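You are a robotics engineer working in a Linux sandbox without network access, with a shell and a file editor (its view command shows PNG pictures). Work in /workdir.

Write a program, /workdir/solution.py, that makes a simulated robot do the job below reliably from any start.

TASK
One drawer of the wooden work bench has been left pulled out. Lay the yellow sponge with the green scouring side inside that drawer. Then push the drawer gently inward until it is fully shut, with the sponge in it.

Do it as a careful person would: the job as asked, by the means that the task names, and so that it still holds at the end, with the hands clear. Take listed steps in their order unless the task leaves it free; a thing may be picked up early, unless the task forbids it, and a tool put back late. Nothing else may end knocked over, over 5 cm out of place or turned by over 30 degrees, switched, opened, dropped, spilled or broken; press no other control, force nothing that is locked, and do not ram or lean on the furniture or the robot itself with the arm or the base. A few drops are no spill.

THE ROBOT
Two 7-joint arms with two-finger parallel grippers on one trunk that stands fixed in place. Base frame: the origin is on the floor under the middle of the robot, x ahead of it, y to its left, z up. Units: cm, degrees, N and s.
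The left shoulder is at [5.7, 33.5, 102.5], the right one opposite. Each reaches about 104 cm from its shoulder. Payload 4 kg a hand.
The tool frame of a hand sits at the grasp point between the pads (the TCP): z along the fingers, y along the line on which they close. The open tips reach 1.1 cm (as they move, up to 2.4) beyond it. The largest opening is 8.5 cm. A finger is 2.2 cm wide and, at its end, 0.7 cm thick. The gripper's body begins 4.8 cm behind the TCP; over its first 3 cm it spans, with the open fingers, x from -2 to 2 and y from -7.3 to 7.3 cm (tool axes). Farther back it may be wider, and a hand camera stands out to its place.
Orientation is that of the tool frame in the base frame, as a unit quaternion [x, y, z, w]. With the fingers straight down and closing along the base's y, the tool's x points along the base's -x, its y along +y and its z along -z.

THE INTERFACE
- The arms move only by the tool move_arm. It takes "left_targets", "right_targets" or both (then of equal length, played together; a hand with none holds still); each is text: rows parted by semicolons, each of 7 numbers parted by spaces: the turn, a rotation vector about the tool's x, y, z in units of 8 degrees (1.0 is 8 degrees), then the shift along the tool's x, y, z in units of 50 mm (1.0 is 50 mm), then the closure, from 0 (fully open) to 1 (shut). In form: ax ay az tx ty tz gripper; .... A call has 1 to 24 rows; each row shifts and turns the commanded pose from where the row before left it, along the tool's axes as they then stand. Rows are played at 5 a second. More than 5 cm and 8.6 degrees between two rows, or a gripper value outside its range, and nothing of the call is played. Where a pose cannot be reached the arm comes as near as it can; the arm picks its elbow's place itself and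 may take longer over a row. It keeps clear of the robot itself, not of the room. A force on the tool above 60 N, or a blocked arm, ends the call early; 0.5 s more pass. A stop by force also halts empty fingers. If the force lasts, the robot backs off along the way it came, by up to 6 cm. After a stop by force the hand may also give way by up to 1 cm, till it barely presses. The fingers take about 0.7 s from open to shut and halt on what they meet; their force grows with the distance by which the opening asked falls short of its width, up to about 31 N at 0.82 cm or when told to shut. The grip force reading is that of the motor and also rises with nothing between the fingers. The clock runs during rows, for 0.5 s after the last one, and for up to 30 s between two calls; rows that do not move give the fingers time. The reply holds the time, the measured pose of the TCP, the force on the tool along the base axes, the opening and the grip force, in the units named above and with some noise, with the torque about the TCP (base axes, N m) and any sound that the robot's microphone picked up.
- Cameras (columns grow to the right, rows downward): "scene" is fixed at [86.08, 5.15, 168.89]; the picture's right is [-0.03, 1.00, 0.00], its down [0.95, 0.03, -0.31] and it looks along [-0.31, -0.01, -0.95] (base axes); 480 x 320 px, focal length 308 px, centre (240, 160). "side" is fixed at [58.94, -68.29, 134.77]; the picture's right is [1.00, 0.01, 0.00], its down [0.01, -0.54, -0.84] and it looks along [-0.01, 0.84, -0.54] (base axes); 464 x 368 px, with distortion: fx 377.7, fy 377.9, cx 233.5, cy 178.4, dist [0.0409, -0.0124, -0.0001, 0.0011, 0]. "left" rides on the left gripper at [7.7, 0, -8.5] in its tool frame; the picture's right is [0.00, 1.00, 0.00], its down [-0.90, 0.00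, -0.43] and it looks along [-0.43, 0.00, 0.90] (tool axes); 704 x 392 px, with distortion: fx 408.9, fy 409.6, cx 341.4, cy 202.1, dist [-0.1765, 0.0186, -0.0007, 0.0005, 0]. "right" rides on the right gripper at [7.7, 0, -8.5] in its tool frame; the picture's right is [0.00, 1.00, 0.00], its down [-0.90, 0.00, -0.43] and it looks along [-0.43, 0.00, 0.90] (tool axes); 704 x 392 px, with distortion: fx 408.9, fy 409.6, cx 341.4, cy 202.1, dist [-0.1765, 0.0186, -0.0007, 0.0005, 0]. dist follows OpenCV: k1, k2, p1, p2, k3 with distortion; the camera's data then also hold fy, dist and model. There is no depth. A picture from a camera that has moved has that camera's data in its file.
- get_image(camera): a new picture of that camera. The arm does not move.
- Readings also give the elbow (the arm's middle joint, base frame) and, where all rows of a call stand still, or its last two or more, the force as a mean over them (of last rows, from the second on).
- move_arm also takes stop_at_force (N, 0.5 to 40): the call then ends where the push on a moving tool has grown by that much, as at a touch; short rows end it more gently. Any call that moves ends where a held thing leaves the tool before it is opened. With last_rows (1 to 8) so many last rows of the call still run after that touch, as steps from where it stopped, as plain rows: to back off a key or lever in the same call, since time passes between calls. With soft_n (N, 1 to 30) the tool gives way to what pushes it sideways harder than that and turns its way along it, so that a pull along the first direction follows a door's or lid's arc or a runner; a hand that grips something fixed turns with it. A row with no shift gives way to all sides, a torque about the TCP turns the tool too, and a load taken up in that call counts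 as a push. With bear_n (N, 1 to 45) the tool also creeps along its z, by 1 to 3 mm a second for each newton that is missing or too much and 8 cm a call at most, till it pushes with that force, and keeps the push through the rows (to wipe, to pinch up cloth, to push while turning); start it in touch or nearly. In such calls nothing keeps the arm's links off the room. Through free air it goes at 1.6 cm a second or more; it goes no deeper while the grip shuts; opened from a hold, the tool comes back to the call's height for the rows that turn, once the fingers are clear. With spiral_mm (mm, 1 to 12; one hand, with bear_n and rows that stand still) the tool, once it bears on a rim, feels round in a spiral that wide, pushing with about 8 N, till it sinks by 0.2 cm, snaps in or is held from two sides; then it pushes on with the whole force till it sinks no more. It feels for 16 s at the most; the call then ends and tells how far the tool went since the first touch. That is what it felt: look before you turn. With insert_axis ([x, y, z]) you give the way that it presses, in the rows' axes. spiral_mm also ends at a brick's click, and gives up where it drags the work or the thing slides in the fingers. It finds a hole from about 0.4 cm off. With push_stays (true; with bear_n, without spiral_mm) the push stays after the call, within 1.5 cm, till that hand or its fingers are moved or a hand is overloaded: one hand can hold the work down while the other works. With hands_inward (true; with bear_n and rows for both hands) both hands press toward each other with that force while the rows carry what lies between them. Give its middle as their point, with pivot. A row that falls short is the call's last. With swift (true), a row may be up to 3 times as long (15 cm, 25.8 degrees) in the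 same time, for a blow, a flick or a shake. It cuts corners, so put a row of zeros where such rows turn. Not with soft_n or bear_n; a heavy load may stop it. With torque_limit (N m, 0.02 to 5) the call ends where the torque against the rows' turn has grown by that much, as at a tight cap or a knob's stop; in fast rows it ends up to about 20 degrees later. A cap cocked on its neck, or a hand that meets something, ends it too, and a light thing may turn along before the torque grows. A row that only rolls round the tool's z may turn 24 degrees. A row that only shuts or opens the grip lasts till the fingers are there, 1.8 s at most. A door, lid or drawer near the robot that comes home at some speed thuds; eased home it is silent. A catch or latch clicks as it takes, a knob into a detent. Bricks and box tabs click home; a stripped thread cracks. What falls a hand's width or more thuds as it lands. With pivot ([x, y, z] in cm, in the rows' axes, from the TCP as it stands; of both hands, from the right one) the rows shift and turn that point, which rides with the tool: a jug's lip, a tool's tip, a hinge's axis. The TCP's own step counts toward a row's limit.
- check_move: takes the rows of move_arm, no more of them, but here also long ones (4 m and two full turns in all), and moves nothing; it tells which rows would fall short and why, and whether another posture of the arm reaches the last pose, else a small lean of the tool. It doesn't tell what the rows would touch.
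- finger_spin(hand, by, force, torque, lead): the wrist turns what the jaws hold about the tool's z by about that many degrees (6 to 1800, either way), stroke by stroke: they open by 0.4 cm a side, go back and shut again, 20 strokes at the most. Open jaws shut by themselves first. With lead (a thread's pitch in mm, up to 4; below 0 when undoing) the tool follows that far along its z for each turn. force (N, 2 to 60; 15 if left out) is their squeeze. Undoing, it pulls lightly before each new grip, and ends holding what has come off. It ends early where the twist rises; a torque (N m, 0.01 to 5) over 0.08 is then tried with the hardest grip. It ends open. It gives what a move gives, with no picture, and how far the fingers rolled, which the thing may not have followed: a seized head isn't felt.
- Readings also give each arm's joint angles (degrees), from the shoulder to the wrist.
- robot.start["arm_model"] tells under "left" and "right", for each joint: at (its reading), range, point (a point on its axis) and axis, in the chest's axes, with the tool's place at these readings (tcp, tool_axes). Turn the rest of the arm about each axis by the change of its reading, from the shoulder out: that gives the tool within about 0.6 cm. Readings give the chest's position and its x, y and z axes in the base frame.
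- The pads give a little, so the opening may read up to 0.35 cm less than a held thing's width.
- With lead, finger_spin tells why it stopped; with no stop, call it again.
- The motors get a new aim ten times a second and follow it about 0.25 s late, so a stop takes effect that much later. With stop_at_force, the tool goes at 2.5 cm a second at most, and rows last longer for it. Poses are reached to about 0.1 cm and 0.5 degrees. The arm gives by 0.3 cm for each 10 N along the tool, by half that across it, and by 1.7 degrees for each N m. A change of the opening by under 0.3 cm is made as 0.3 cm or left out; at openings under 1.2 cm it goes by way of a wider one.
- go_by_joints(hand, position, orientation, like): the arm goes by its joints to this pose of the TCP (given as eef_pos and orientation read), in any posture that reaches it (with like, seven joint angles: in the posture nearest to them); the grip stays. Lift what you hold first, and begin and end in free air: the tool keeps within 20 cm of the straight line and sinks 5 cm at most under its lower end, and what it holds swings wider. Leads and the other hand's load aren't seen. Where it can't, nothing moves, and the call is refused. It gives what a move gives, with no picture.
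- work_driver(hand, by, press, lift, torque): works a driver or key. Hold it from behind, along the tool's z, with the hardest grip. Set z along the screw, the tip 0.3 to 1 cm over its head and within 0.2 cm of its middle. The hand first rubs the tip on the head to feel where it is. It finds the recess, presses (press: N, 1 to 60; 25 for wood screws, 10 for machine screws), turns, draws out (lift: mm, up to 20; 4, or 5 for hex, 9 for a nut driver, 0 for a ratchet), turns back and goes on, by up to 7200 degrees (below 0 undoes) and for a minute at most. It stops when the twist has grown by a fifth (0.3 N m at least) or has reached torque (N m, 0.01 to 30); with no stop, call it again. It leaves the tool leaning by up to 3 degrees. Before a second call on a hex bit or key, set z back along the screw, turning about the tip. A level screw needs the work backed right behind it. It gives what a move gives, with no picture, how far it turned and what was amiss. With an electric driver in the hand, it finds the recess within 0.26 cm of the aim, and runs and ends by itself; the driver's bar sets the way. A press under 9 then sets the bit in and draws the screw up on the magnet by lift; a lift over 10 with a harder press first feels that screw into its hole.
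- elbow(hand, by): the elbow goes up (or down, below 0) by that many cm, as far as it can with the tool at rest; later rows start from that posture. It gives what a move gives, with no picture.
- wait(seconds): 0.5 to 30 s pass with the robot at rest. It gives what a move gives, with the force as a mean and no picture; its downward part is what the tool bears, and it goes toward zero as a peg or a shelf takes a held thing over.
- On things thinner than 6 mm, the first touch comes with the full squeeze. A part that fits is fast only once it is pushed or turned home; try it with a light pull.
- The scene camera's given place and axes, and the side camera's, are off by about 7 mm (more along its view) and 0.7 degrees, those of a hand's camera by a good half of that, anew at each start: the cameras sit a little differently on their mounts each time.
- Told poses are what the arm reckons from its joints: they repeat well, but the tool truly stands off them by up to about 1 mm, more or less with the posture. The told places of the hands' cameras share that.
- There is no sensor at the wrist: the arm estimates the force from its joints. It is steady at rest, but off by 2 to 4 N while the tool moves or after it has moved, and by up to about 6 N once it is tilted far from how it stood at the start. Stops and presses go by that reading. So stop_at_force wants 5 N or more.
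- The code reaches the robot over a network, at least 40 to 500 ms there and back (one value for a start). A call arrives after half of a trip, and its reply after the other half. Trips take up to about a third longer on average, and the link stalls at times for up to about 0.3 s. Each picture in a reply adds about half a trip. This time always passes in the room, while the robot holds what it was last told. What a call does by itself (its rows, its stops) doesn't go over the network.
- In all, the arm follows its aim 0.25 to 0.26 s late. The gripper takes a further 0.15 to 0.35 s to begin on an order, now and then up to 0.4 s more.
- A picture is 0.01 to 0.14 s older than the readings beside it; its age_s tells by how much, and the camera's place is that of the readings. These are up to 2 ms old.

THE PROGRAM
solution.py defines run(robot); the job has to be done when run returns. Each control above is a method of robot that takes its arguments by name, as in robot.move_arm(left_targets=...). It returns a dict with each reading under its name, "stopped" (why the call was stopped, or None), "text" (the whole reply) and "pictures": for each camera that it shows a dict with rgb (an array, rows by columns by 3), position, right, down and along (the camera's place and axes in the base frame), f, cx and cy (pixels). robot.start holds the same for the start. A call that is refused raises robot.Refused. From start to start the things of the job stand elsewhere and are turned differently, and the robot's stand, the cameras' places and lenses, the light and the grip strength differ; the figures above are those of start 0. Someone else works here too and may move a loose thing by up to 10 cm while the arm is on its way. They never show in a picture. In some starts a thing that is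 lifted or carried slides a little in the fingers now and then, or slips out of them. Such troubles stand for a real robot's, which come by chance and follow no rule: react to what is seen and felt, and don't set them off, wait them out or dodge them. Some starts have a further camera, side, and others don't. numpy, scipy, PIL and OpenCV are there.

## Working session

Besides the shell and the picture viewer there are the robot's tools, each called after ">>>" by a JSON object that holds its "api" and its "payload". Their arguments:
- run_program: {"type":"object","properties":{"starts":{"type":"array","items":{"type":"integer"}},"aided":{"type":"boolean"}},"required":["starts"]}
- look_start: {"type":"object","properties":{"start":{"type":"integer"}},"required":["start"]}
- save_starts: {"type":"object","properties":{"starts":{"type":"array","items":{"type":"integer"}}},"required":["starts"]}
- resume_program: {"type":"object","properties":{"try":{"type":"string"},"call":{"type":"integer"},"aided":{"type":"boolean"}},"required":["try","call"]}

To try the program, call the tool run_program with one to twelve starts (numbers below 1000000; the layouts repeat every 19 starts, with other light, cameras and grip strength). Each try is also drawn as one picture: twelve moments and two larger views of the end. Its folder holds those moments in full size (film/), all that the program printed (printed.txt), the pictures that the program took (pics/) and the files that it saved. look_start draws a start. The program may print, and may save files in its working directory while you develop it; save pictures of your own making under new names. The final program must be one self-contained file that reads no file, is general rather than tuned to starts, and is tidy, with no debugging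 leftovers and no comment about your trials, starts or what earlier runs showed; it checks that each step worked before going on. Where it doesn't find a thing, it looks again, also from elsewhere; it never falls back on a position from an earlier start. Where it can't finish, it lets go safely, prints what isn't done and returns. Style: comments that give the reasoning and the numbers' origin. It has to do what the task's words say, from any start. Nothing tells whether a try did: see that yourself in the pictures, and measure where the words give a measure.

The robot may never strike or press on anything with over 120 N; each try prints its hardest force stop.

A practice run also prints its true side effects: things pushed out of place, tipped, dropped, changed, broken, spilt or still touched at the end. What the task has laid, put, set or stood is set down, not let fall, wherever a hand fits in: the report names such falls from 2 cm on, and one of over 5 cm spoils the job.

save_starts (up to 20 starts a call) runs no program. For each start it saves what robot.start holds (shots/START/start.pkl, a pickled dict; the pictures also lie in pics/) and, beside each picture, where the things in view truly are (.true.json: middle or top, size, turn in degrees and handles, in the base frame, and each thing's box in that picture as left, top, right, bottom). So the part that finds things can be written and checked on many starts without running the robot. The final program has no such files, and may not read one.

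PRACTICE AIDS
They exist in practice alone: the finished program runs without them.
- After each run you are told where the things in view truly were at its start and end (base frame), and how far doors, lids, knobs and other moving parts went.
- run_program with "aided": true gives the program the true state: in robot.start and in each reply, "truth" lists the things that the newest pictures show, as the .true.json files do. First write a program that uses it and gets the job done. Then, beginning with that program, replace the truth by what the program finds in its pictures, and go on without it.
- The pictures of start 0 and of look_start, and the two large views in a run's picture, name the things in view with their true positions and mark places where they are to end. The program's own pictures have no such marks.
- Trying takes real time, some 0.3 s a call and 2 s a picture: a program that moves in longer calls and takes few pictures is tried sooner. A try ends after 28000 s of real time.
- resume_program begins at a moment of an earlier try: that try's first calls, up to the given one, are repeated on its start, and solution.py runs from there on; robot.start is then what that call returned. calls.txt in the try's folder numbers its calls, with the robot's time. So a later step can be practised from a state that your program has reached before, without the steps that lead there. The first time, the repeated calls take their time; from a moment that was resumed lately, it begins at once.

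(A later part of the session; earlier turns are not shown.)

```bash
cd /workdir && cat src/4_plan.py; ls dev; cat dev/hooks.py 2>/dev/null
```

```text
# ----------------------------------------------------------------------------- planning

SQUEEZED = 4.6              # opening that holds the 6 cm of foam firmly without crushing it
HOVER = 7.0                 # from here the camera shows the whole sponge between the fingers
LIFT = 3.0                  # carried this low, a sponge that slips just settles on the top
PLAN_MARGIN, LEAST_MARGIN = 2.0, 1.0        # the hand camera places things to within 1 cm


def ranked(costs, most):
    """Indices of the cheapest possible options."""
    return [k for k in np.argsort(costs)[:most] if np.isfinite(costs[k])]


def viewpoints(arm, target, heading, spread):
    """High poses, best first, whose camera aims at the target from within spread of a heading."""
    turn, pitch = options(np.linspace(-spread, spread, 9), range(0, 41, 8))
    axes = hand_axes(heading + turn, pitch)
    place, along = axes @ CAMERA_PLACE, axes @ CAMERA_ALONG
    distance = (target[2] - SAFE_Z - place[:, 2]) / along[:, 2]
    poses = make_pose(target - distance[:, None] * along - place, axes)
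    return poses[ranked(arm.strain(poses) + pitch / 20 + np.abs(turn) / spread, 6)]


def grasp_options(arm, sponge, heights):
    """Poses that take the sponge across its width, and their costs.

    Pitch keeps both pads level, so it is the cheap way to gain reach or room. Roll
    lifts one pad: at 10 degrees it still covers half of the sponge's thickness.
    """
    flip, pitch, roll, offset = options((0, 180), (0, 10, -10, 20, -20, 28, -28, 35, -35),
                                        (0, 5, -5, 10, -10), (0, 1.5, -1.5))
    axes = hand_axes(sponge.yaw + flip, pitch, roll)
    # The part of the pads that meets the foam has its middle 0.9 cm past the TCP.
    places = sponge.centre + offset[:, None] * direction(sponge.yaw) - 0.9 * axes[..., 2]
    lowest = np.minimum(*((axes @ hand_shape(opening)[0].T)[:, 2].min(-1)
                          for opening in (FULL_OPENING, SQUEEZED)))
    places[:, 2] = sponge.support + 0.45 - lowest
    poses = make_pose(places, axes)
    costs = (np.maximum(arm.strain(poses), arm.strain(backed_off(poses, HOVER)))
             + (pitch / 25) ** 2 + (roll / 7) ** 2 + np.abs(offset) / 2
             + np.abs(arm.posture(poses)[2] - arm.posture(arm.pose)[2]) / 200)
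    if heights is not None:
        left = np.flatnonzero(np.isfinite(costs))
        way_in = np.stack([backed_off(poses[left], d) for d in (0.0, HOVER / 2, HOVER)])
        costs[left[~hand_is_clear(way_in, heights, PLAN_MARGIN).all(0)]] = np.inf
        costs[left] += 0.7 * ~hand_is_clear(poses[left], heights, 2 * PLAN_MARGIN)
    return poses, costs


def carry_paths(arm, sponge, grasp, heights):
    """Yields (path, set-down pose), best first, from the lifted grasp to above the drawer's floor.

    The path keeps over the top until the drawer is under it, so a sponge that slips
    out cannot fall to the floor.
    """
    bench = heights.bench
    # The sponge lines up with the pads, so it lies level once the grasp's roll is taken out.
    heading, _, pitch = Rotation.from_matrix(grasp[:3, :3]).as_euler("ZXY", degrees=True)
    level = make_pose(grasp[:3, 3], hand_axes(heading, 180.0 - pitch))
    half = sponge.extent / 2
    corners = sponge.centre + edge_points(-half, half) @ turn_z(sponge.yaw).T
    load = (corners - level[:3, 3]) @ level[:3, :3]
    u0, v0, z0 = bench.to_local(sponge.centre)
    middle = (bench.front + FRONT_WALL) / 2
    u, v, turn = options(middle + np.array([0, 1.5, -1.5]), range(-12, 13, 3), range(-180, 181, 15))
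    places = bench.to_base(np.stack([u, v, np.full(len(u), DRAWER_FLOOR_Z + half[2])], -1))
    downs = carried_along(level, sponge.centre, places - sponge.centre, turn)
    rise = sponge.support + LIFT - DRAWER_FLOOR_Z
    costs = (np.maximum(arm.strain(downs), arm.strain(shifted(downs, rise * UP)))
             + np.abs(turn) / 90 + (v / 12) ** 2 + np.abs(u - middle) / 5)
    for margin, price in ((PLAN_MARGIN, np.inf), (3.0, 0.7)):
        fits = (hand_is_clear(downs, heights, margin)
                & (heights.gap(riding_points(downs, load), margin).min(-1) > -0.5))
        costs[~fits] += price
    for k, early in itertools.product(ranked(costs, 25), (True, False)):
        stops = [(u0, v0)]
        if sponge.support == TOP_Z:
            # Out from among the things, along the edge, and over it 9 cm or more inside the walls.
            drift = 0.4 * max(u0 - 7.0, 0.0)
            v1 = np.clip(v[k], v0 - drift, v0 + drift)
            stops += [(min(u0, 7.0), v1), (min(u0, 4.0), np.clip(v1, -11.0, 11.0))]
        stops = bench.to_base([(*stop, z0 + LIFT) for stop in (*stops, (u[k], v[k]))])
        # The hand turns either from the first bend on, or only on the last stretch.
        run = np.concatenate([[0], np.cumsum(np.linalg.norm(np.diff(stops, axis=0), axis=1) + 0.1)])
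        at = np.linspace(0, run[-1], int(run[-1] + abs(turn[k]) / 4) + 2)
        shifts = np.stack([np.interp(at, run, stops[:, axis]) for axis in range(3)], -1)
        begin = run[min(1, len(run) - 2)] if early else run[-2]
        path = arm.eased(carried_along(level, sponge.centre, shifts - sponge.centre,
                                       turn[k] * ramp(at, begin, run[-1])))
        if (np.isfinite(arm.strain(path)).all()
                and hand_is_clear(path, heights, LEAST_MARGIN, SQUEEZED).all()
                and heights.gap(riding_points(path, load), 0.5).min() > 0.5):
            yield path, downs[k]


def slide_goals(arm, sponge, heights):
    """(shift, turn) of the slides worth making, best first."""
    if not sponge.flat:
        # Pulled over toward its yellow face it lands green side up; else the other way.
        return [(6.0 * sign * sponge.axes[:, 2], 0.0) for sign in (-1, 1)]
    bench = heights.bench
    homeward = azimuth(arm.shoulder - sponge.centre)
    goals = []
    for bearing, distance, turn in itertools.product(
            (homeward, homeward - 25, homeward + 25, bench.yaw + 180), (5, 8, 12, 16), (0, -25, 25)):
        shift = distance * direction(bearing)
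        goal = sponge.moved(shift, turn)
        if bench.to_local(goal.centre)[0] > 7.0:        # its corners reach 5.4 cm
            grasp_cost = min(grasp_options(arm, goal, heights)[1].min(), 10.0 - distance / 4)
            goals.append((grasp_cost + distance / 12 + abs(turn) / 50, shift, turn))
    return [goal[1:] for goal in sorted(goals, key=lambda goal: goal[0])]


def slide_paths(arm, sponge, shift, turn, heights):
    """Yields (path, opening), best first, of the fingertips drawing the sponge along.

    Foam grips wood so well that it rolls over when it is drawn by its middle. The tips
    therefore dent its top just inside the edge that trails, spread so that they steer it.
    """
    share = np.linspace(0, 1, int(np.linalg.norm(shift)) + 2)
    half = sponge.extent / 2
    foot = make_pose(sponge.centre, turn_z(sponge.yaw))
    swept = riding_points(carried_along(foot, sponge.centre, np.outer(share, shift), share * turn),
                          edge_points(-half + [0.5, 0.5, 0], half - [0.5, 0.5, 0]))
    if heights.gap(swept, 0.0).min() < -2.0:
        return
    found = []
    for quarter, flip, lean in itertools.product(range(4), (0, 180), (15, 25, 33, 40, 50)):
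        outward = sponge.yaw + 90 * quarter
        if direction(outward) @ unit(shift) > -0.6:
            continue
        opening = half[1 - quarter % 2]                 # half of that edge's length
        axes = hand_axes(outward + flip, -lean if flip else lean)
        touch = (sponge.centre + (half[quarter % 2] - 0.8) * direction(outward)
                 + (half[2] - 0.5) * UP)
        corner = [-FINGER_HALF if flip else FINGER_HALF, 0.0, tip_reach(opening)]
        path = carried_along(make_pose(touch - axes @ corner, axes), sponge.centre,
                             np.outer(share, shift), share * turn)
        whole = np.concatenate([[backed_off(path[0], HOVER)], path, [shifted(path[-1], 4 * UP)]])
        cost = arm.strain(whole).max() + abs(lean - 30) / 20 + flip / 360
        if np.isfinite(cost) and hand_is_clear(whole, heights, 1.5, opening, with_tips=False).all():
            found.append((cost, path, opening))
    for _, path, opening in sorted(found, key=lambda entry: entry[0]):
        yield path, opening


class Push:
    """The poses in which the side of the shut fingertips bears on the middle of the handle.

    At the end the hand leans back by 30 degrees, which keeps it 2 cm off the top's edge;
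    at the start it may have to stand straighter, for the robot's trunk.
    """

    def __init__(self, bench, turn, flip, first_lean):
        self.bench, self.turn, self.flip, self.first_lean = bench, turn, flip, first_lean
        # The bar's axis, in tool axes: against the fingers' side, 1.2 cm up from the tips.
        self.bar = np.array([(FINGER_HALF + HANDLE_RADIUS) * (1 if flip else -1), 0.0,
                             tip_reach(0.0) - 1.2])
        # Turned, the pair of fingers meets the bar sooner, with an edge 1 cm off its middle.
        self.before_face = HANDLE_OUT + abs(np.sin(np.radians(turn)))

    def pose(self, front):
        """The pose for the drawer's face at that u."""
        lean = np.interp(front, [self.bench.front, max(-6.0, self.bench.front + 1)],
                         [self.first_lean, 30.0])
        axes = hand_axes(self.bench.yaw + self.turn + self.flip, -lean if self.flip else lean)
        bar = self.bench.to_base([front - self.before_face, 0.0, HANDLE_Z])
        return make_pose(bar - axes @ self.bar, axes)

    def path(self, first, last):
        return np.array([self.pose(front) for front in np.linspace(first, last, 14)])

    def front_at(self, pose):
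        """The u of the drawer's face when the hand bears on the handle in that pose.

        The arm sags under the load, so the bar may lie further up the fingers.
        """
        bar, along = riding_points(pose, self.bar[None])[0], pose[:3, 2]
        bar += along * (HANDLE_Z - bar[2]) / along[2]
        return self.bench.to_local(bar)[0] + self.before_face


def push_options(arm, bench):
    """The pushes that this arm might make, best first."""
    found = []
    for turn, flip, first_lean in itertools.product((0, 15, -15, 30, -30), (0, 180), (30, 18, 6)):
        push = Push(bench, turn, flip, first_lean)
        path = push.path(bench.front - 3.0, SHUT_FRONT + 2.0)
        cost = (arm.strain(np.concatenate([[shifted(path[0], 12 * UP)], path])).max()
                + abs(turn) / 20 + flip / 150 + (30 - first_lean) / 30)
        if np.isfinite(cost):
            found.append((cost, push))
    return [push for _, push in sorted(found, key=lambda entry: entry[0])]


a.png
base.py
brief.sh
col.py
dbg.py
hand.png
hooks.py
m_scene_a.png
m_scene_b.png
m_side.png
mont.py
ov.py
t_handle.py
t_see.py
t_vis.py
tr.py
tri.py
x_dither.py
x_fine.py
x_thud.py


# ======== development hooks
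import pickle, time
_run=run
def run(robot):
    T={'t':0,'n':0,'truth':{}}
    def note(r):
        T['t']=r.get('t',T['t'])
        for t in r.get('truth') or []: T['truth'][t['name']]=t
    note(robot.start)
    LOG=open('log.txt','w',buffering=1)
    def log(*a): print(f"  [{T['t']:.0f}s #{T['n']}]",*a,file=LOG)
    import builtins
    def pr(*a,**k):
        builtins.print(*a,**k)
        if 'file' not in k: builtins.print(*a,file=LOG)
    globals()['print']=pr
    class R:
        start=robot.start; Refused=robot.Refused
        def __getattr__(s,k):
            f=getattr(robot,k)
            def g(**kw):
                r=f(**kw); T['n']+=1; note(r)
                if k=='check_move' and 'short' in r['text']: log('check:',r['text'][:170])
                if k=='move_arm':
                    sd='left' if 'left_targets' in kw else 'right'
                    extra=[l for l in r['text'].split('\n') if not l.startswith(('t:','left_','right_','chest','left joints','right joints','stopped'))]
                    if any('heard' in l for l in extra): print(f"  HEARD at {T['t']:.0f}s",*extra)
                    log(sd[0],r[sd+'_eef_pos'],'q',[round(x) for x in r[sd+'_joint angles']],'F',r[sd+'_ft_force'],'w',r[sd+'_grip_width'],r[sd+'_grasp_force'],(r['stopped'] or '')[:90],*extra)
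                return r
            return g
    G=globals()
    def wrap(name,show):
        f=G[name]
        def g(*a,**k):
            t0=time.process_time(); r=f(*a,**k); show(r,time.process_time()-t0,*a); return r
        G[name]=g
    wrap('fit_bench',lambda r,dt,b,v: log('bench',len(v),r[0].numbers.round(1),round(r[1],2)))
    wrap('find_sponges',lambda r,dt,v,b: log('sponges',v.camera,[(round(float(o),2),s.centre.round(1).tolist(),round(s.yaw%180),s.rest) for o,s in r[:2]],f'{dt:.1f}s',T['truth'].get('sponge',{}).get('centre','')))
    hi=Heights.__init__; maps=[]
    def hinit(s,*a):
        hi(s,*a); maps.append(s.z.astype('f2'))
        if any(v.sponge for v in a[1]):
            pickle.dump((a[0].numbers,s.z,[(v.sponge.centre,v.sponge.yaw,v.sponge.support,v.sponge.rest) for v in a[1] if v.sponge]),open(f'map_{T["n"]:03d}.pkl','wb'))
            im=np.uint8(np.clip((s.z-60)*6,0,255))[30:,60:380]; cv2.imwrite(f'map_{T["n"]:03d}.png',cv2.applyColorMap(im,cv2.COLORMAP_JET))
    Heights.__init__=hinit
    hs=Job.holds_sponge
    def h2(s):
        r=hs(s); log('holds',r,T['truth'].get('sponge',{}).get('centre','')); return r
    Job.holds_sponge=h2
    fe=Job.fetch
    def f2(s,sp,g):
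        log('grasp',s.arm.side,g[:3,3].round(1),Rotation.from_matrix(g[:3,:3]).as_euler('ZXY',degrees=True).round(0),np.round(s.arm.posture(g))); return fe(s,sp,g)
    Job.fetch=f2
    be=Job.bear
    def b2(s,*a):
        r=be(s,*a); log('bear',[round(float(x),1) for x in a[1:]],'->',round(r,2)); return r
    Job.bear=b2
    wrap('front_by_handle',lambda r,dt,v,b: log('handle',r))
    _run(R())
```

```bash
cd /workdir && cat src/2_see.py
```

```text
# ----------------------------------------------------------------------------- pictures

class View:
    """One picture with its camera's geometry and its colours as log ratios.

    The ratios log(R/G) and log(G/B) stay the same in shade, and a colour cast only
    shifts them. Typical values: floor and arms (0.05, 0.07), wood (0.20, 0.29),
    yellow foam (0.15, 0.75), green scourer (-0.50, 0.42).
    """

    WOOD = np.array([0.20, 0.29], np.float32)

    def __init__(self, camera, picture):
        self.camera = camera
        self.on_hand = camera in ("left", "right")
        self.origin = np.asarray(picture["position"], float)
        self.axes = np.array([picture["right"], picture["down"], picture["along"]], float)
        self.focal = np.array([picture["f"], picture.get("fy", picture["f"])])
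        self.centre = np.array([picture["cx"], picture["cy"]])
        self.distortion = picture.get("dist", np.zeros(5))
        # The offset keeps the grain of nearly black pixels from passing for colour.
        rgb = cv2.GaussianBlur(np.asarray(picture["rgb"], np.float32), (0, 0), 1.0) + 4.0
        self.size = np.array(rgb.shape[1::-1])
        self.brightness = rgb[..., 1]
        self.ratios = np.log(rgb[..., :2] / rgb[..., 1:])
        self.warmth = self.ratios.sum(-1)
        self.green = self.yellow = self.wood = None
        self.sponge = None      # as this picture shows it, once it has been found there

    def project(self, points):
        """Pixels of points in the base frame, and whether each is in the picture."""
        local = (np.asarray(points) - self.origin) @ self.axes.T
        depth = np.maximum(local[..., 2], 0.5)
        x, y = local[..., 0] / depth, local[..., 1] / depth
        r2 = np.minimum(x * x + y * y, 2.2)     # the lens polynomial folds back beyond
        k1, k2, p1, p2, k3 = self.distortion
        gain = 1 + r2 * (k1 + r2 * (k2 + r2 * k3))
        bent = np.stack([x * gain + 2 * p1 * x * y + p2 * (r2 + 2 * x * x),
                         y * gain + 2 * p2 * x * y + p1 * (r2 + 2 * y * y)], -1)
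        pixels = bent * self.focal + self.centre
        inside = ((pixels >= 0) & (pixels <= self.size - 1)).all(-1)
        return pixels, inside & (r2 < 2.2) & (local[..., 2] > 0.5)

    def sample(self, image, points):
        """The image's values where the points show (0 outside), and which of them show."""
        pixels, inside = self.project(points)
        values = ndimage.map_coordinates(
            image, [pixels[..., 1], pixels[..., 0]], order=1, output=np.float32)
        return values * inside, inside

    def pixels_per_cm(self, point):
        return self.focal[0] / np.linalg.norm(point - self.origin)

    def woodiness(self):
        """+1 for wood and -1 for grey, split by Otsu's rule; needs no knowledge of the bench."""
        levels = np.uint8(255 * ramp(self.warmth, -0.2, 0.8))
        level = cv2.threshold(levels, 0, 255, cv2.THRESH_OTSU)[0]
        split = level / 255 - 0.2
        if levels[levels >= level].mean() - levels[levels <= level].mean() < 0.2 * 255:
            split = 0.3         # only one of the two shows: halfway between their typical values
        return 2 * ramp(self.warmth, split - 0.15, split + 0.15) - 1

    def wood_colour(self, bench):
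        """The bench's ratios in this picture, or None if too little of it shows."""
        points = bench.to_base(np.concatenate([
            grid(np.arange(1, 35), np.arange(-45, 45), TOP_Z).reshape(-1, 3),
            grid(np.arange(-15, -2), np.arange(-17, 18), DRAWER_FLOOR_Z).reshape(-1, 3)]))
        pixels, inside = self.project(points)
        columns, rows = np.round(pixels[inside]).astype(int).T
        # An arm in front of the bench is grey, and the median ignores what stands on it.
        ratios = self.ratios[rows, columns][self.woodiness()[rows, columns] > 0]
        return np.median(ratios, axis=0) if len(ratios) > 300 else None

    def classify(self, wood_colour):
        """Sorts the pixels into green, yellow and wood, with the camera's cast removed."""
        a, b = np.moveaxis(self.ratios - wood_colour + self.WOOD, -1, 0)
        # Grey and wood lie on the line b = 1.45 a; both of the sponge's colours well above it.
        above = b - 1.45 * a
        sponge = ramp(above, 0.20, 0.34) * ramp(b, 0.06, 0.16)
        self.green = np.float32(sponge * ramp(a, 0.02, -0.10))
        self.yellow = np.float32(sponge - self.green)
        # Sheen pales the wood toward grey; dark cans that mirror it fail on brightness.
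        wood = (np.abs(above) < 0.16) & (a + b > 0.26) & (a + b < 0.95)
        if wood.any():
            wood &= self.brightness > 0.42 * np.median(self.brightness[wood])
        self.wood = wood.astype(np.uint8)


# -------------------------------------------------------------------------------- bench

class Bench:
    """The bench, given by its drawer's face: that face's middle (x, y) and its u, front."""

    def __init__(self, x, y, yaw, front):
        self.numbers = np.array([x, y, yaw, front], float)
        self.yaw, self.front = yaw, front
        self.axes = turn_z(yaw)
        self.inward = self.axes[:, 0]
        self.origin = np.array([x, y, 0.0]) - front * self.inward

    def with_front(self, front):
        return Bench(*self.to_base([front, 0.0, 0.0])[:2], self.yaw, front)

    def to_base(self, points):
        return np.asarray(points, float) @ self.axes.T + self.origin

    def to_local(self, points):
        return (np.asarray(points, float) - self.origin) @ self.axes

    def outline(self, view):
        """Points on the wooden outline as that camera sees it, with outward directions.

        Of a face turned to the camera the lower edge borders on the background,
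        of one turned away the upper edge.
        """
        u, v, _ = self.to_local(view.origin)
        edges = [((self.front, -PANEL_HALF), (self.front, PANEL_HALF), (-1, 0),
                  PANEL_Z[0] if u < self.front else PANEL_Z[1])]
        for side in (-1, 1):
            edges.append(((self.front + 2, side * BOX_HALF), (self.front + 10, side * BOX_HALF),
                          (0, side), PANEL_Z[0] if side * v > BOX_HALF else DRAWER_RIM_Z))
            edges.append(((0, side * (BOX_HALF + 3)), (0, side * 42), (-1, 0),
                          TOP_UNDERSIDE_Z if u < 0 else TOP_Z))
            if u < 0:   # the shelf shows; left out, its edge would be taken for the top's
                edges.append(((SHELF_U, side * 20), (SHELF_U, side * 38), (-1, 0), SHELF_Z))
        points = [np.linspace((*start, z), (*end, z), 30) for start, end, _, z in edges]
        outward = [np.tile((*out, 0.0), (30, 1)) for _, _, out, _ in edges]
        return self.to_base(np.concatenate(points)), np.concatenate(outward) @ self.axes.T


def guess_benches(views):
    """Rough poses, best first: a wooden rectangle that juts from a wooden edge over grey floor."""
    xs, ys = np.arange(-40.0, 161.0), np.arange(-140.0, 141.0)
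    plan = np.zeros((len(xs), len(ys)), np.float32)
    for view in views:
        plan += view.sample(view.woodiness(), grid(xs, ys, DRAWER_RIM_Z))[0]
    plan = np.clip(plan, -1, 1)
    half = 46
    cells = grid(np.arange(-half, half + 1), np.arange(-half, half + 1), 0)
    found = []
    for yaw, front in itertools.product(np.arange(-105, 106, 3), (-11, -17, -23, -29)):
        u, v, _ = np.moveaxis(cells @ turn_z(yaw), -1, 0)
        v = np.abs(v)
        # Close to the bench its lower shelf shows beside the drawer, so that part is left out.
        parts = [(1.0, (u > front) & (u < 0) & (v < BOX_HALF)),
                 (0.7, (u > 1) & (u < 12) & (v < 42)),
                 (-1.0, (u > front - 10) & (u < front - 1) & (v < 28)),
                 (-0.7, (u > front - 1) & (u < front / 2) & (v > BOX_HALF + 1) & (v < 31))]
        template = sum(weight * part / part.sum() for weight, part in parts)
        match = cv2.matchTemplate(plan, np.float32(template), cv2.TM_CCORR)
        _, score, _, (column, row) = cv2.minMaxLoc(match)
        x, y, _ = np.array([xs[row + half], ys[column + half], 0]) + front * direction(yaw)
        found.append((score, Bench(x, y, yaw, front)))
    found.sort(key=lambda entry: -entry[0])
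    return [bench for _, bench in found[:8]]


def fit_bench(bench, views, rough=True):
    """Moves the outline onto the step from wood to grey. Returns the bench and the share that fits."""
    images = [view.woodiness() for view in views]
    # A hand camera is nearer and better placed than the fixed ones, so it counts for more.
    weights = [1.0 if view.on_hand else 0.3 for view in views]

    def contrast(numbers, reach):
        total = seen = 0.0
        offsets = np.array([-1.0, -0.4, 0.4, 1.0])[:, None, None] * reach
        for view, image, weight in zip(views, images, weights):
            points, outward = Bench(*numbers).outline(view)
            values, inside = view.sample(image, points + offsets * outward)
            inside = inside.all(0)
            total += weight * ((values[:2].sum(0) - values[2:].sum(0)) / 4)[inside].sum()
            seen += weight * inside.sum()
        return total, seen

    numbers = bench.numbers
    for reach in (4.0, 2.0, 0.8) if rough else (0.8,):
        if reach > 1:   # the pull-out has false optima, so all of its range is tried
            numbers = max(([*numbers[:3], front] for front in np.arange(-31.0, -7.0)),
                          key=lambda n: contrast(n, 2.0)[0])
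        numbers, _ = refine(lambda n: contrast(n, reach)[0], numbers, [reach / 2] * 4)
    total, seen = contrast(numbers, 1.5)
    return Bench(*numbers), total / max(seen, 1.0)


def front_by_handle(view, bench):
    """The u of a nearly shut drawer's face, from its steel bar before the wooden shelf, or None."""
    fronts = np.arange(-8.0, 5.0, 0.2)
    bars = bench.to_base(grid(fronts - HANDLE_OUT, np.arange(-4.0, 4.1, 0.5), HANDLE_Z))
    wood = view.woodiness()
    before, on, behind = (view.sample(wood, bars + aside * bench.inward)[0].mean(1)
                          for aside in (-1.2, 0.0, 1.2))
    contrast = np.minimum(before, behind) - on
    return fronts[contrast > 0.8 * contrast.max()].mean() if contrast.max() > 0.5 else None


# ------------------------------------------------------------------------------- sponge

class Sponge:
    """A sponge at rest on a level support. Its own x is its length, its z the green side."""

    RESTS = {"green up": np.eye(3),
             "yellow up": Rotation.from_euler("x", 180, degrees=True).as_matrix(),
             "on its edge": Rotation.from_euler("x", 90, degrees=True).as_matrix(),
             "on its end": Rotation.from_euler("y", 90, degrees=True).as_matrix()}

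    def __init__(self, x, y, yaw, support, rest):
        self.yaw, self.support, self.rest = yaw, support, rest
        self.extent = np.abs(self.RESTS[rest]) @ SPONGE_SIZE    # along yaw, across it, upward
        self.centre = np.array([x, y, support + self.extent[2] / 2])
        self.axes = turn_z(yaw) @ self.RESTS[rest]
        self.flat = rest in ("green up", "yellow up")

    def moved(self, shift, turn=0.0):
        x, y = self.centre[:2] + shift[:2]
        return Sponge(x, y, self.yaw + turn, self.support, self.rest)


def sponge_layers():
    """Outline points of the foam and of the scourer in the sponge's own axes."""
    a, b, c = SPONGE_SIZE / 2
    cut = 0.35                  # the corners are rounded
    ring = [(sx * x, sy * y) for sx in (-1, 1) for sy in (-1, 1)
            for x, y in ((a, b - cut), (a - cut, b), (0, b), (a, 0))]
    return np.array([[(x, y, z) for x, y in ring for z in levels]
                     for levels in ((-c, c - SCOURER), (c - SCOURER, c))])


SPONGE_LAYERS = sponge_layers()


def draw_sponge(view, centre, axes, scale=1.0):
    """The sponge as that camera would show it, at a scale: 1 for yellow, 2 for green, 3 around it."""
    pixels = (view.project(centre + SPONGE_LAYERS @ axes.T)[0] + 0.5) * scale - 0.5
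    pixels = np.clip(pixels, -3000, 3000)
    whole = pixels.reshape(-1, 2)
    border = whole.mean(0) + 1.3 * (whole - whole.mean(0))
    shapes = [(border, 3), (pixels[0], 1), (pixels[1], 2)]
    if (view.origin - centre) @ axes[:, 2] < SPONGE_SIZE[2] / 2 - SCOURER:
        shapes[1:] = shapes[:0:-1]      # seen from the yellow side, the foam is in front
    labels = np.zeros(np.round(view.size[::-1] * scale).astype(int), np.uint8)
    for points, label in shapes:
        hull = cv2.convexHull(np.round(points * 16).astype(np.int32))
        cv2.fillConvexPoly(labels, hull, label, shift=4)
    return labels


def sponge_matcher(view, near):
    """A function of (centre, axes): the overlap, 0 to 1, of a sponge there with the picture."""
    scale = min(1.0, 12.0 / view.pixels_per_cm(near))       # 12 px a cm are plenty
    size = tuple(np.round(view.size * scale).astype(int))
    green, yellow = (cv2.resize(image, size, interpolation=cv2.INTER_AREA)
                     for image in (view.green, view.yellow))

    def overlap(centre, axes):
        if view.project(centre + SPONGE_LAYERS @ axes.T)[1].mean() < 0.4:
            return 0.0
        labels = draw_sponge(view, centre, axes, scale)
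        x, y, width, height = cv2.boundingRect(labels)
        box = np.s_[y:y + height, x:x + width]
        labels = labels[box].ravel()
        greens, yellows = (np.bincount(labels, image[box].ravel(), 4) for image in (green, yellow))
        area = np.bincount(labels, minlength=4)
        return (yellows[1] + greens[2]) / (area[1] + area[2] + greens[3] + yellows[3] + 1)

    return overlap


def sponge_spots(view, bench):
    """Places on the top and in the drawer that show a sponge-sized patch of its colours."""
    cell = 0.5
    inner, outer = disc(3 / cell), disc(8 / cell)
    spots = []
    for support, us, vs in ((TOP_Z, (-6, 55), (-115, 115)),
                            (DRAWER_FLOOR_Z, (bench.front, 12), (-BOX_HALF, BOX_HALF))):
        points = bench.to_base(grid(np.arange(*us, cell), np.arange(*vs, cell), support + 2))
        plan = view.sample(view.green + view.yellow, points)[0]
        filled = cv2.filter2D(plan, -1, inner / inner.sum(), borderType=cv2.BORDER_CONSTANT)
        around = cv2.filter2D(plan, -1, outer / outer.sum(), borderType=cv2.BORDER_CONSTANT)
        patch = filled - 0.7 * around
        peaks = (patch == ndimage.maximum_filter(patch, int(6 / cell))) & (patch > 0.25)
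        for point, strength in zip(points[peaks], patch[peaks]):
            # The line of sight either meets the top or passes its edge into the drawer.
            share = (view.origin[2] - TOP_Z) / (view.origin[2] - point[2])
            crossing = view.origin + share * (point - view.origin)
            if (bench.to_local(crossing)[0] > 0) == (support == TOP_Z):
                spots.append((strength, point, support))
    spots.sort(key=lambda spot: -spot[0])
    return [spot[1:] for spot in spots[:6]]


def find_sponges(view, bench):
    """What might be the sponge in a picture, as (overlap, Sponge), best first."""
    found = []
    for point, support in sponge_spots(view, bench):
        overlap = sponge_matcher(view, point)
        for rest in Sponge.RESTS:
            def score(numbers):
                sponge = Sponge(*numbers, support, rest)
                return overlap(sponge.centre, sponge.axes)

            # Slide along the line of sight to the height of this rest's middle.
            height = Sponge(0, 0, 0, support, rest).centre[2]
            sight = point - view.origin
            x, y, _ = point + sight * (height - point[2]) / sight[2]
            yaws = range(0, 180 if rest.endswith("up") else 360, 20)
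            starts = sorted(([x, y, yaw] for yaw in yaws), key=score, reverse=True)
            if score(starts[0]) < 0.3:
                continue
            # From a rough place the best yaw may be a false one, so its cross is tried as well.
            numbers, _ = max((refine(score, np.add(starts[0], [0, 0, turn]), [1.5, 1.5, 15.0])
                              for turn in (0, 60, -60)), key=lambda result: result[1])
            numbers, best = refine(score, numbers, [-0.4, -0.4, -4.0])
            found.append((best, Sponge(*numbers, support, rest)))
    return sorted(found, key=lambda entry: -entry[0])


# ---------------------------------------------------------------------------- obstacles

class Heights:
    """For every place, the height from which on it is known to be free.

    A line of sight that ends on bare wood or on the sponge crosses only air, and things
    stand on their feet, so all above such a point is free as well. The sponge is left out.
    """

    CELL = 0.5
    US, VS = np.arange(-45.0, 60.0, CELL), np.arange(-120.0, 120.0, CELL)

    def __init__(self, bench, views):
        self.bench = bench
        self.widened = {}
        cells = grid(self.US, self.VS, TOP_Z)
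        u, v = cells[..., 0], np.abs(cells[..., 1])
        self.z = np.where(u > -5, PANEL_Z[1], 0.0)      # handles stand out under the edge
        self.z[(u > bench.front - 4) & (v < PANEL_HALF)] = PANEL_Z[1]
        self.z[(u > bench.front + 2) & (v < PANEL_HALF)] = DRAWER_RIM_Z
        self.z[(u > bench.front + FRONT_WALL) & (v < INSIDE_HALF)] = DRAWER_FLOOR_Z
        self.z[u >= 0] = TOP_Z
        # The very edge cannot be told from the floor behind it, and nothing could stand there.
        top = u >= 3.5
        self.z[top] += self.carve(bench.to_base(cells[top]), views)

    def carve(self, points, views):
        """How high above the top each of its points may be covered."""
        covered = np.full(len(points), TALLEST)
        behind_sponge = np.zeros(len(points), bool)
        for view in views:
            scale = view.pixels_per_cm(self.bench.to_base([15, 0, TOP_Z]))
            if view.on_hand:
                scale = view.focal[0] * -view.axes[2, 2] / (view.origin[2] - TOP_Z)
            outline, sponge = np.zeros_like(view.wood), view.sponge
            if sponge is not None:
                outline = draw_sponge(view, sponge.centre, sponge.axes) % 3
                outline = cv2.dilate(np.uint8(outline > 0), disc(0.6 * scale))
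                behind_sponge |= view.sample(outline, points)[0] > 0.5
                under = np.abs((points - sponge.centre) @ turn_z(sponge.yaw))[:, :2]
                covered[(under < sponge.extent[:2] / 2 + 0.5).all(1)] = 0.0
            # Specks of either kind go; the rest shrinks by what the camera's place may be off.
            bare = cv2.morphologyEx(view.wood, cv2.MORPH_OPEN, disc(0.3 * scale)) | outline
            bare = cv2.morphologyEx(bare, cv2.MORPH_CLOSE, disc(0.6 * scale))
            doubt = (0.4 if view.on_hand else 3.0) * scale
            bare = np.uint8(cv2.distanceTransform(bare, cv2.DIST_L2, 3) > doubt)
            for height in (0.0, 1.5, 3.0, 4.5, 7.0, 10.0, 14.0, 18.0):
                open_cells = np.flatnonzero(covered > height)
                image = bare if height > SPONGE_SIZE[2] else bare & (1 - outline)
                seen = view.sample(image, points[open_cells] + height * UP)[0] > 0.5
                covered[open_cells[seen]] = height
        covered[behind_sponge & (covered < 5)] = 0.0    # nothing that low stands so close to it
        return covered

    def gap(self, points, margin):
        """How far points stand above the highest thing within margin of them."""
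        if margin not in self.widened:
            self.widened[margin] = cv2.dilate(self.z, disc(margin / self.CELL))
        local = self.bench.to_local(points)
        rows, columns = (
            np.clip((local[..., k] - axis[0]) / self.CELL + 0.5, 0, len(axis) - 1).astype(int)
            for k, axis in enumerate((self.US, self.VS)))
        return local[..., 2] - self.widened[margin][rows, columns]
```

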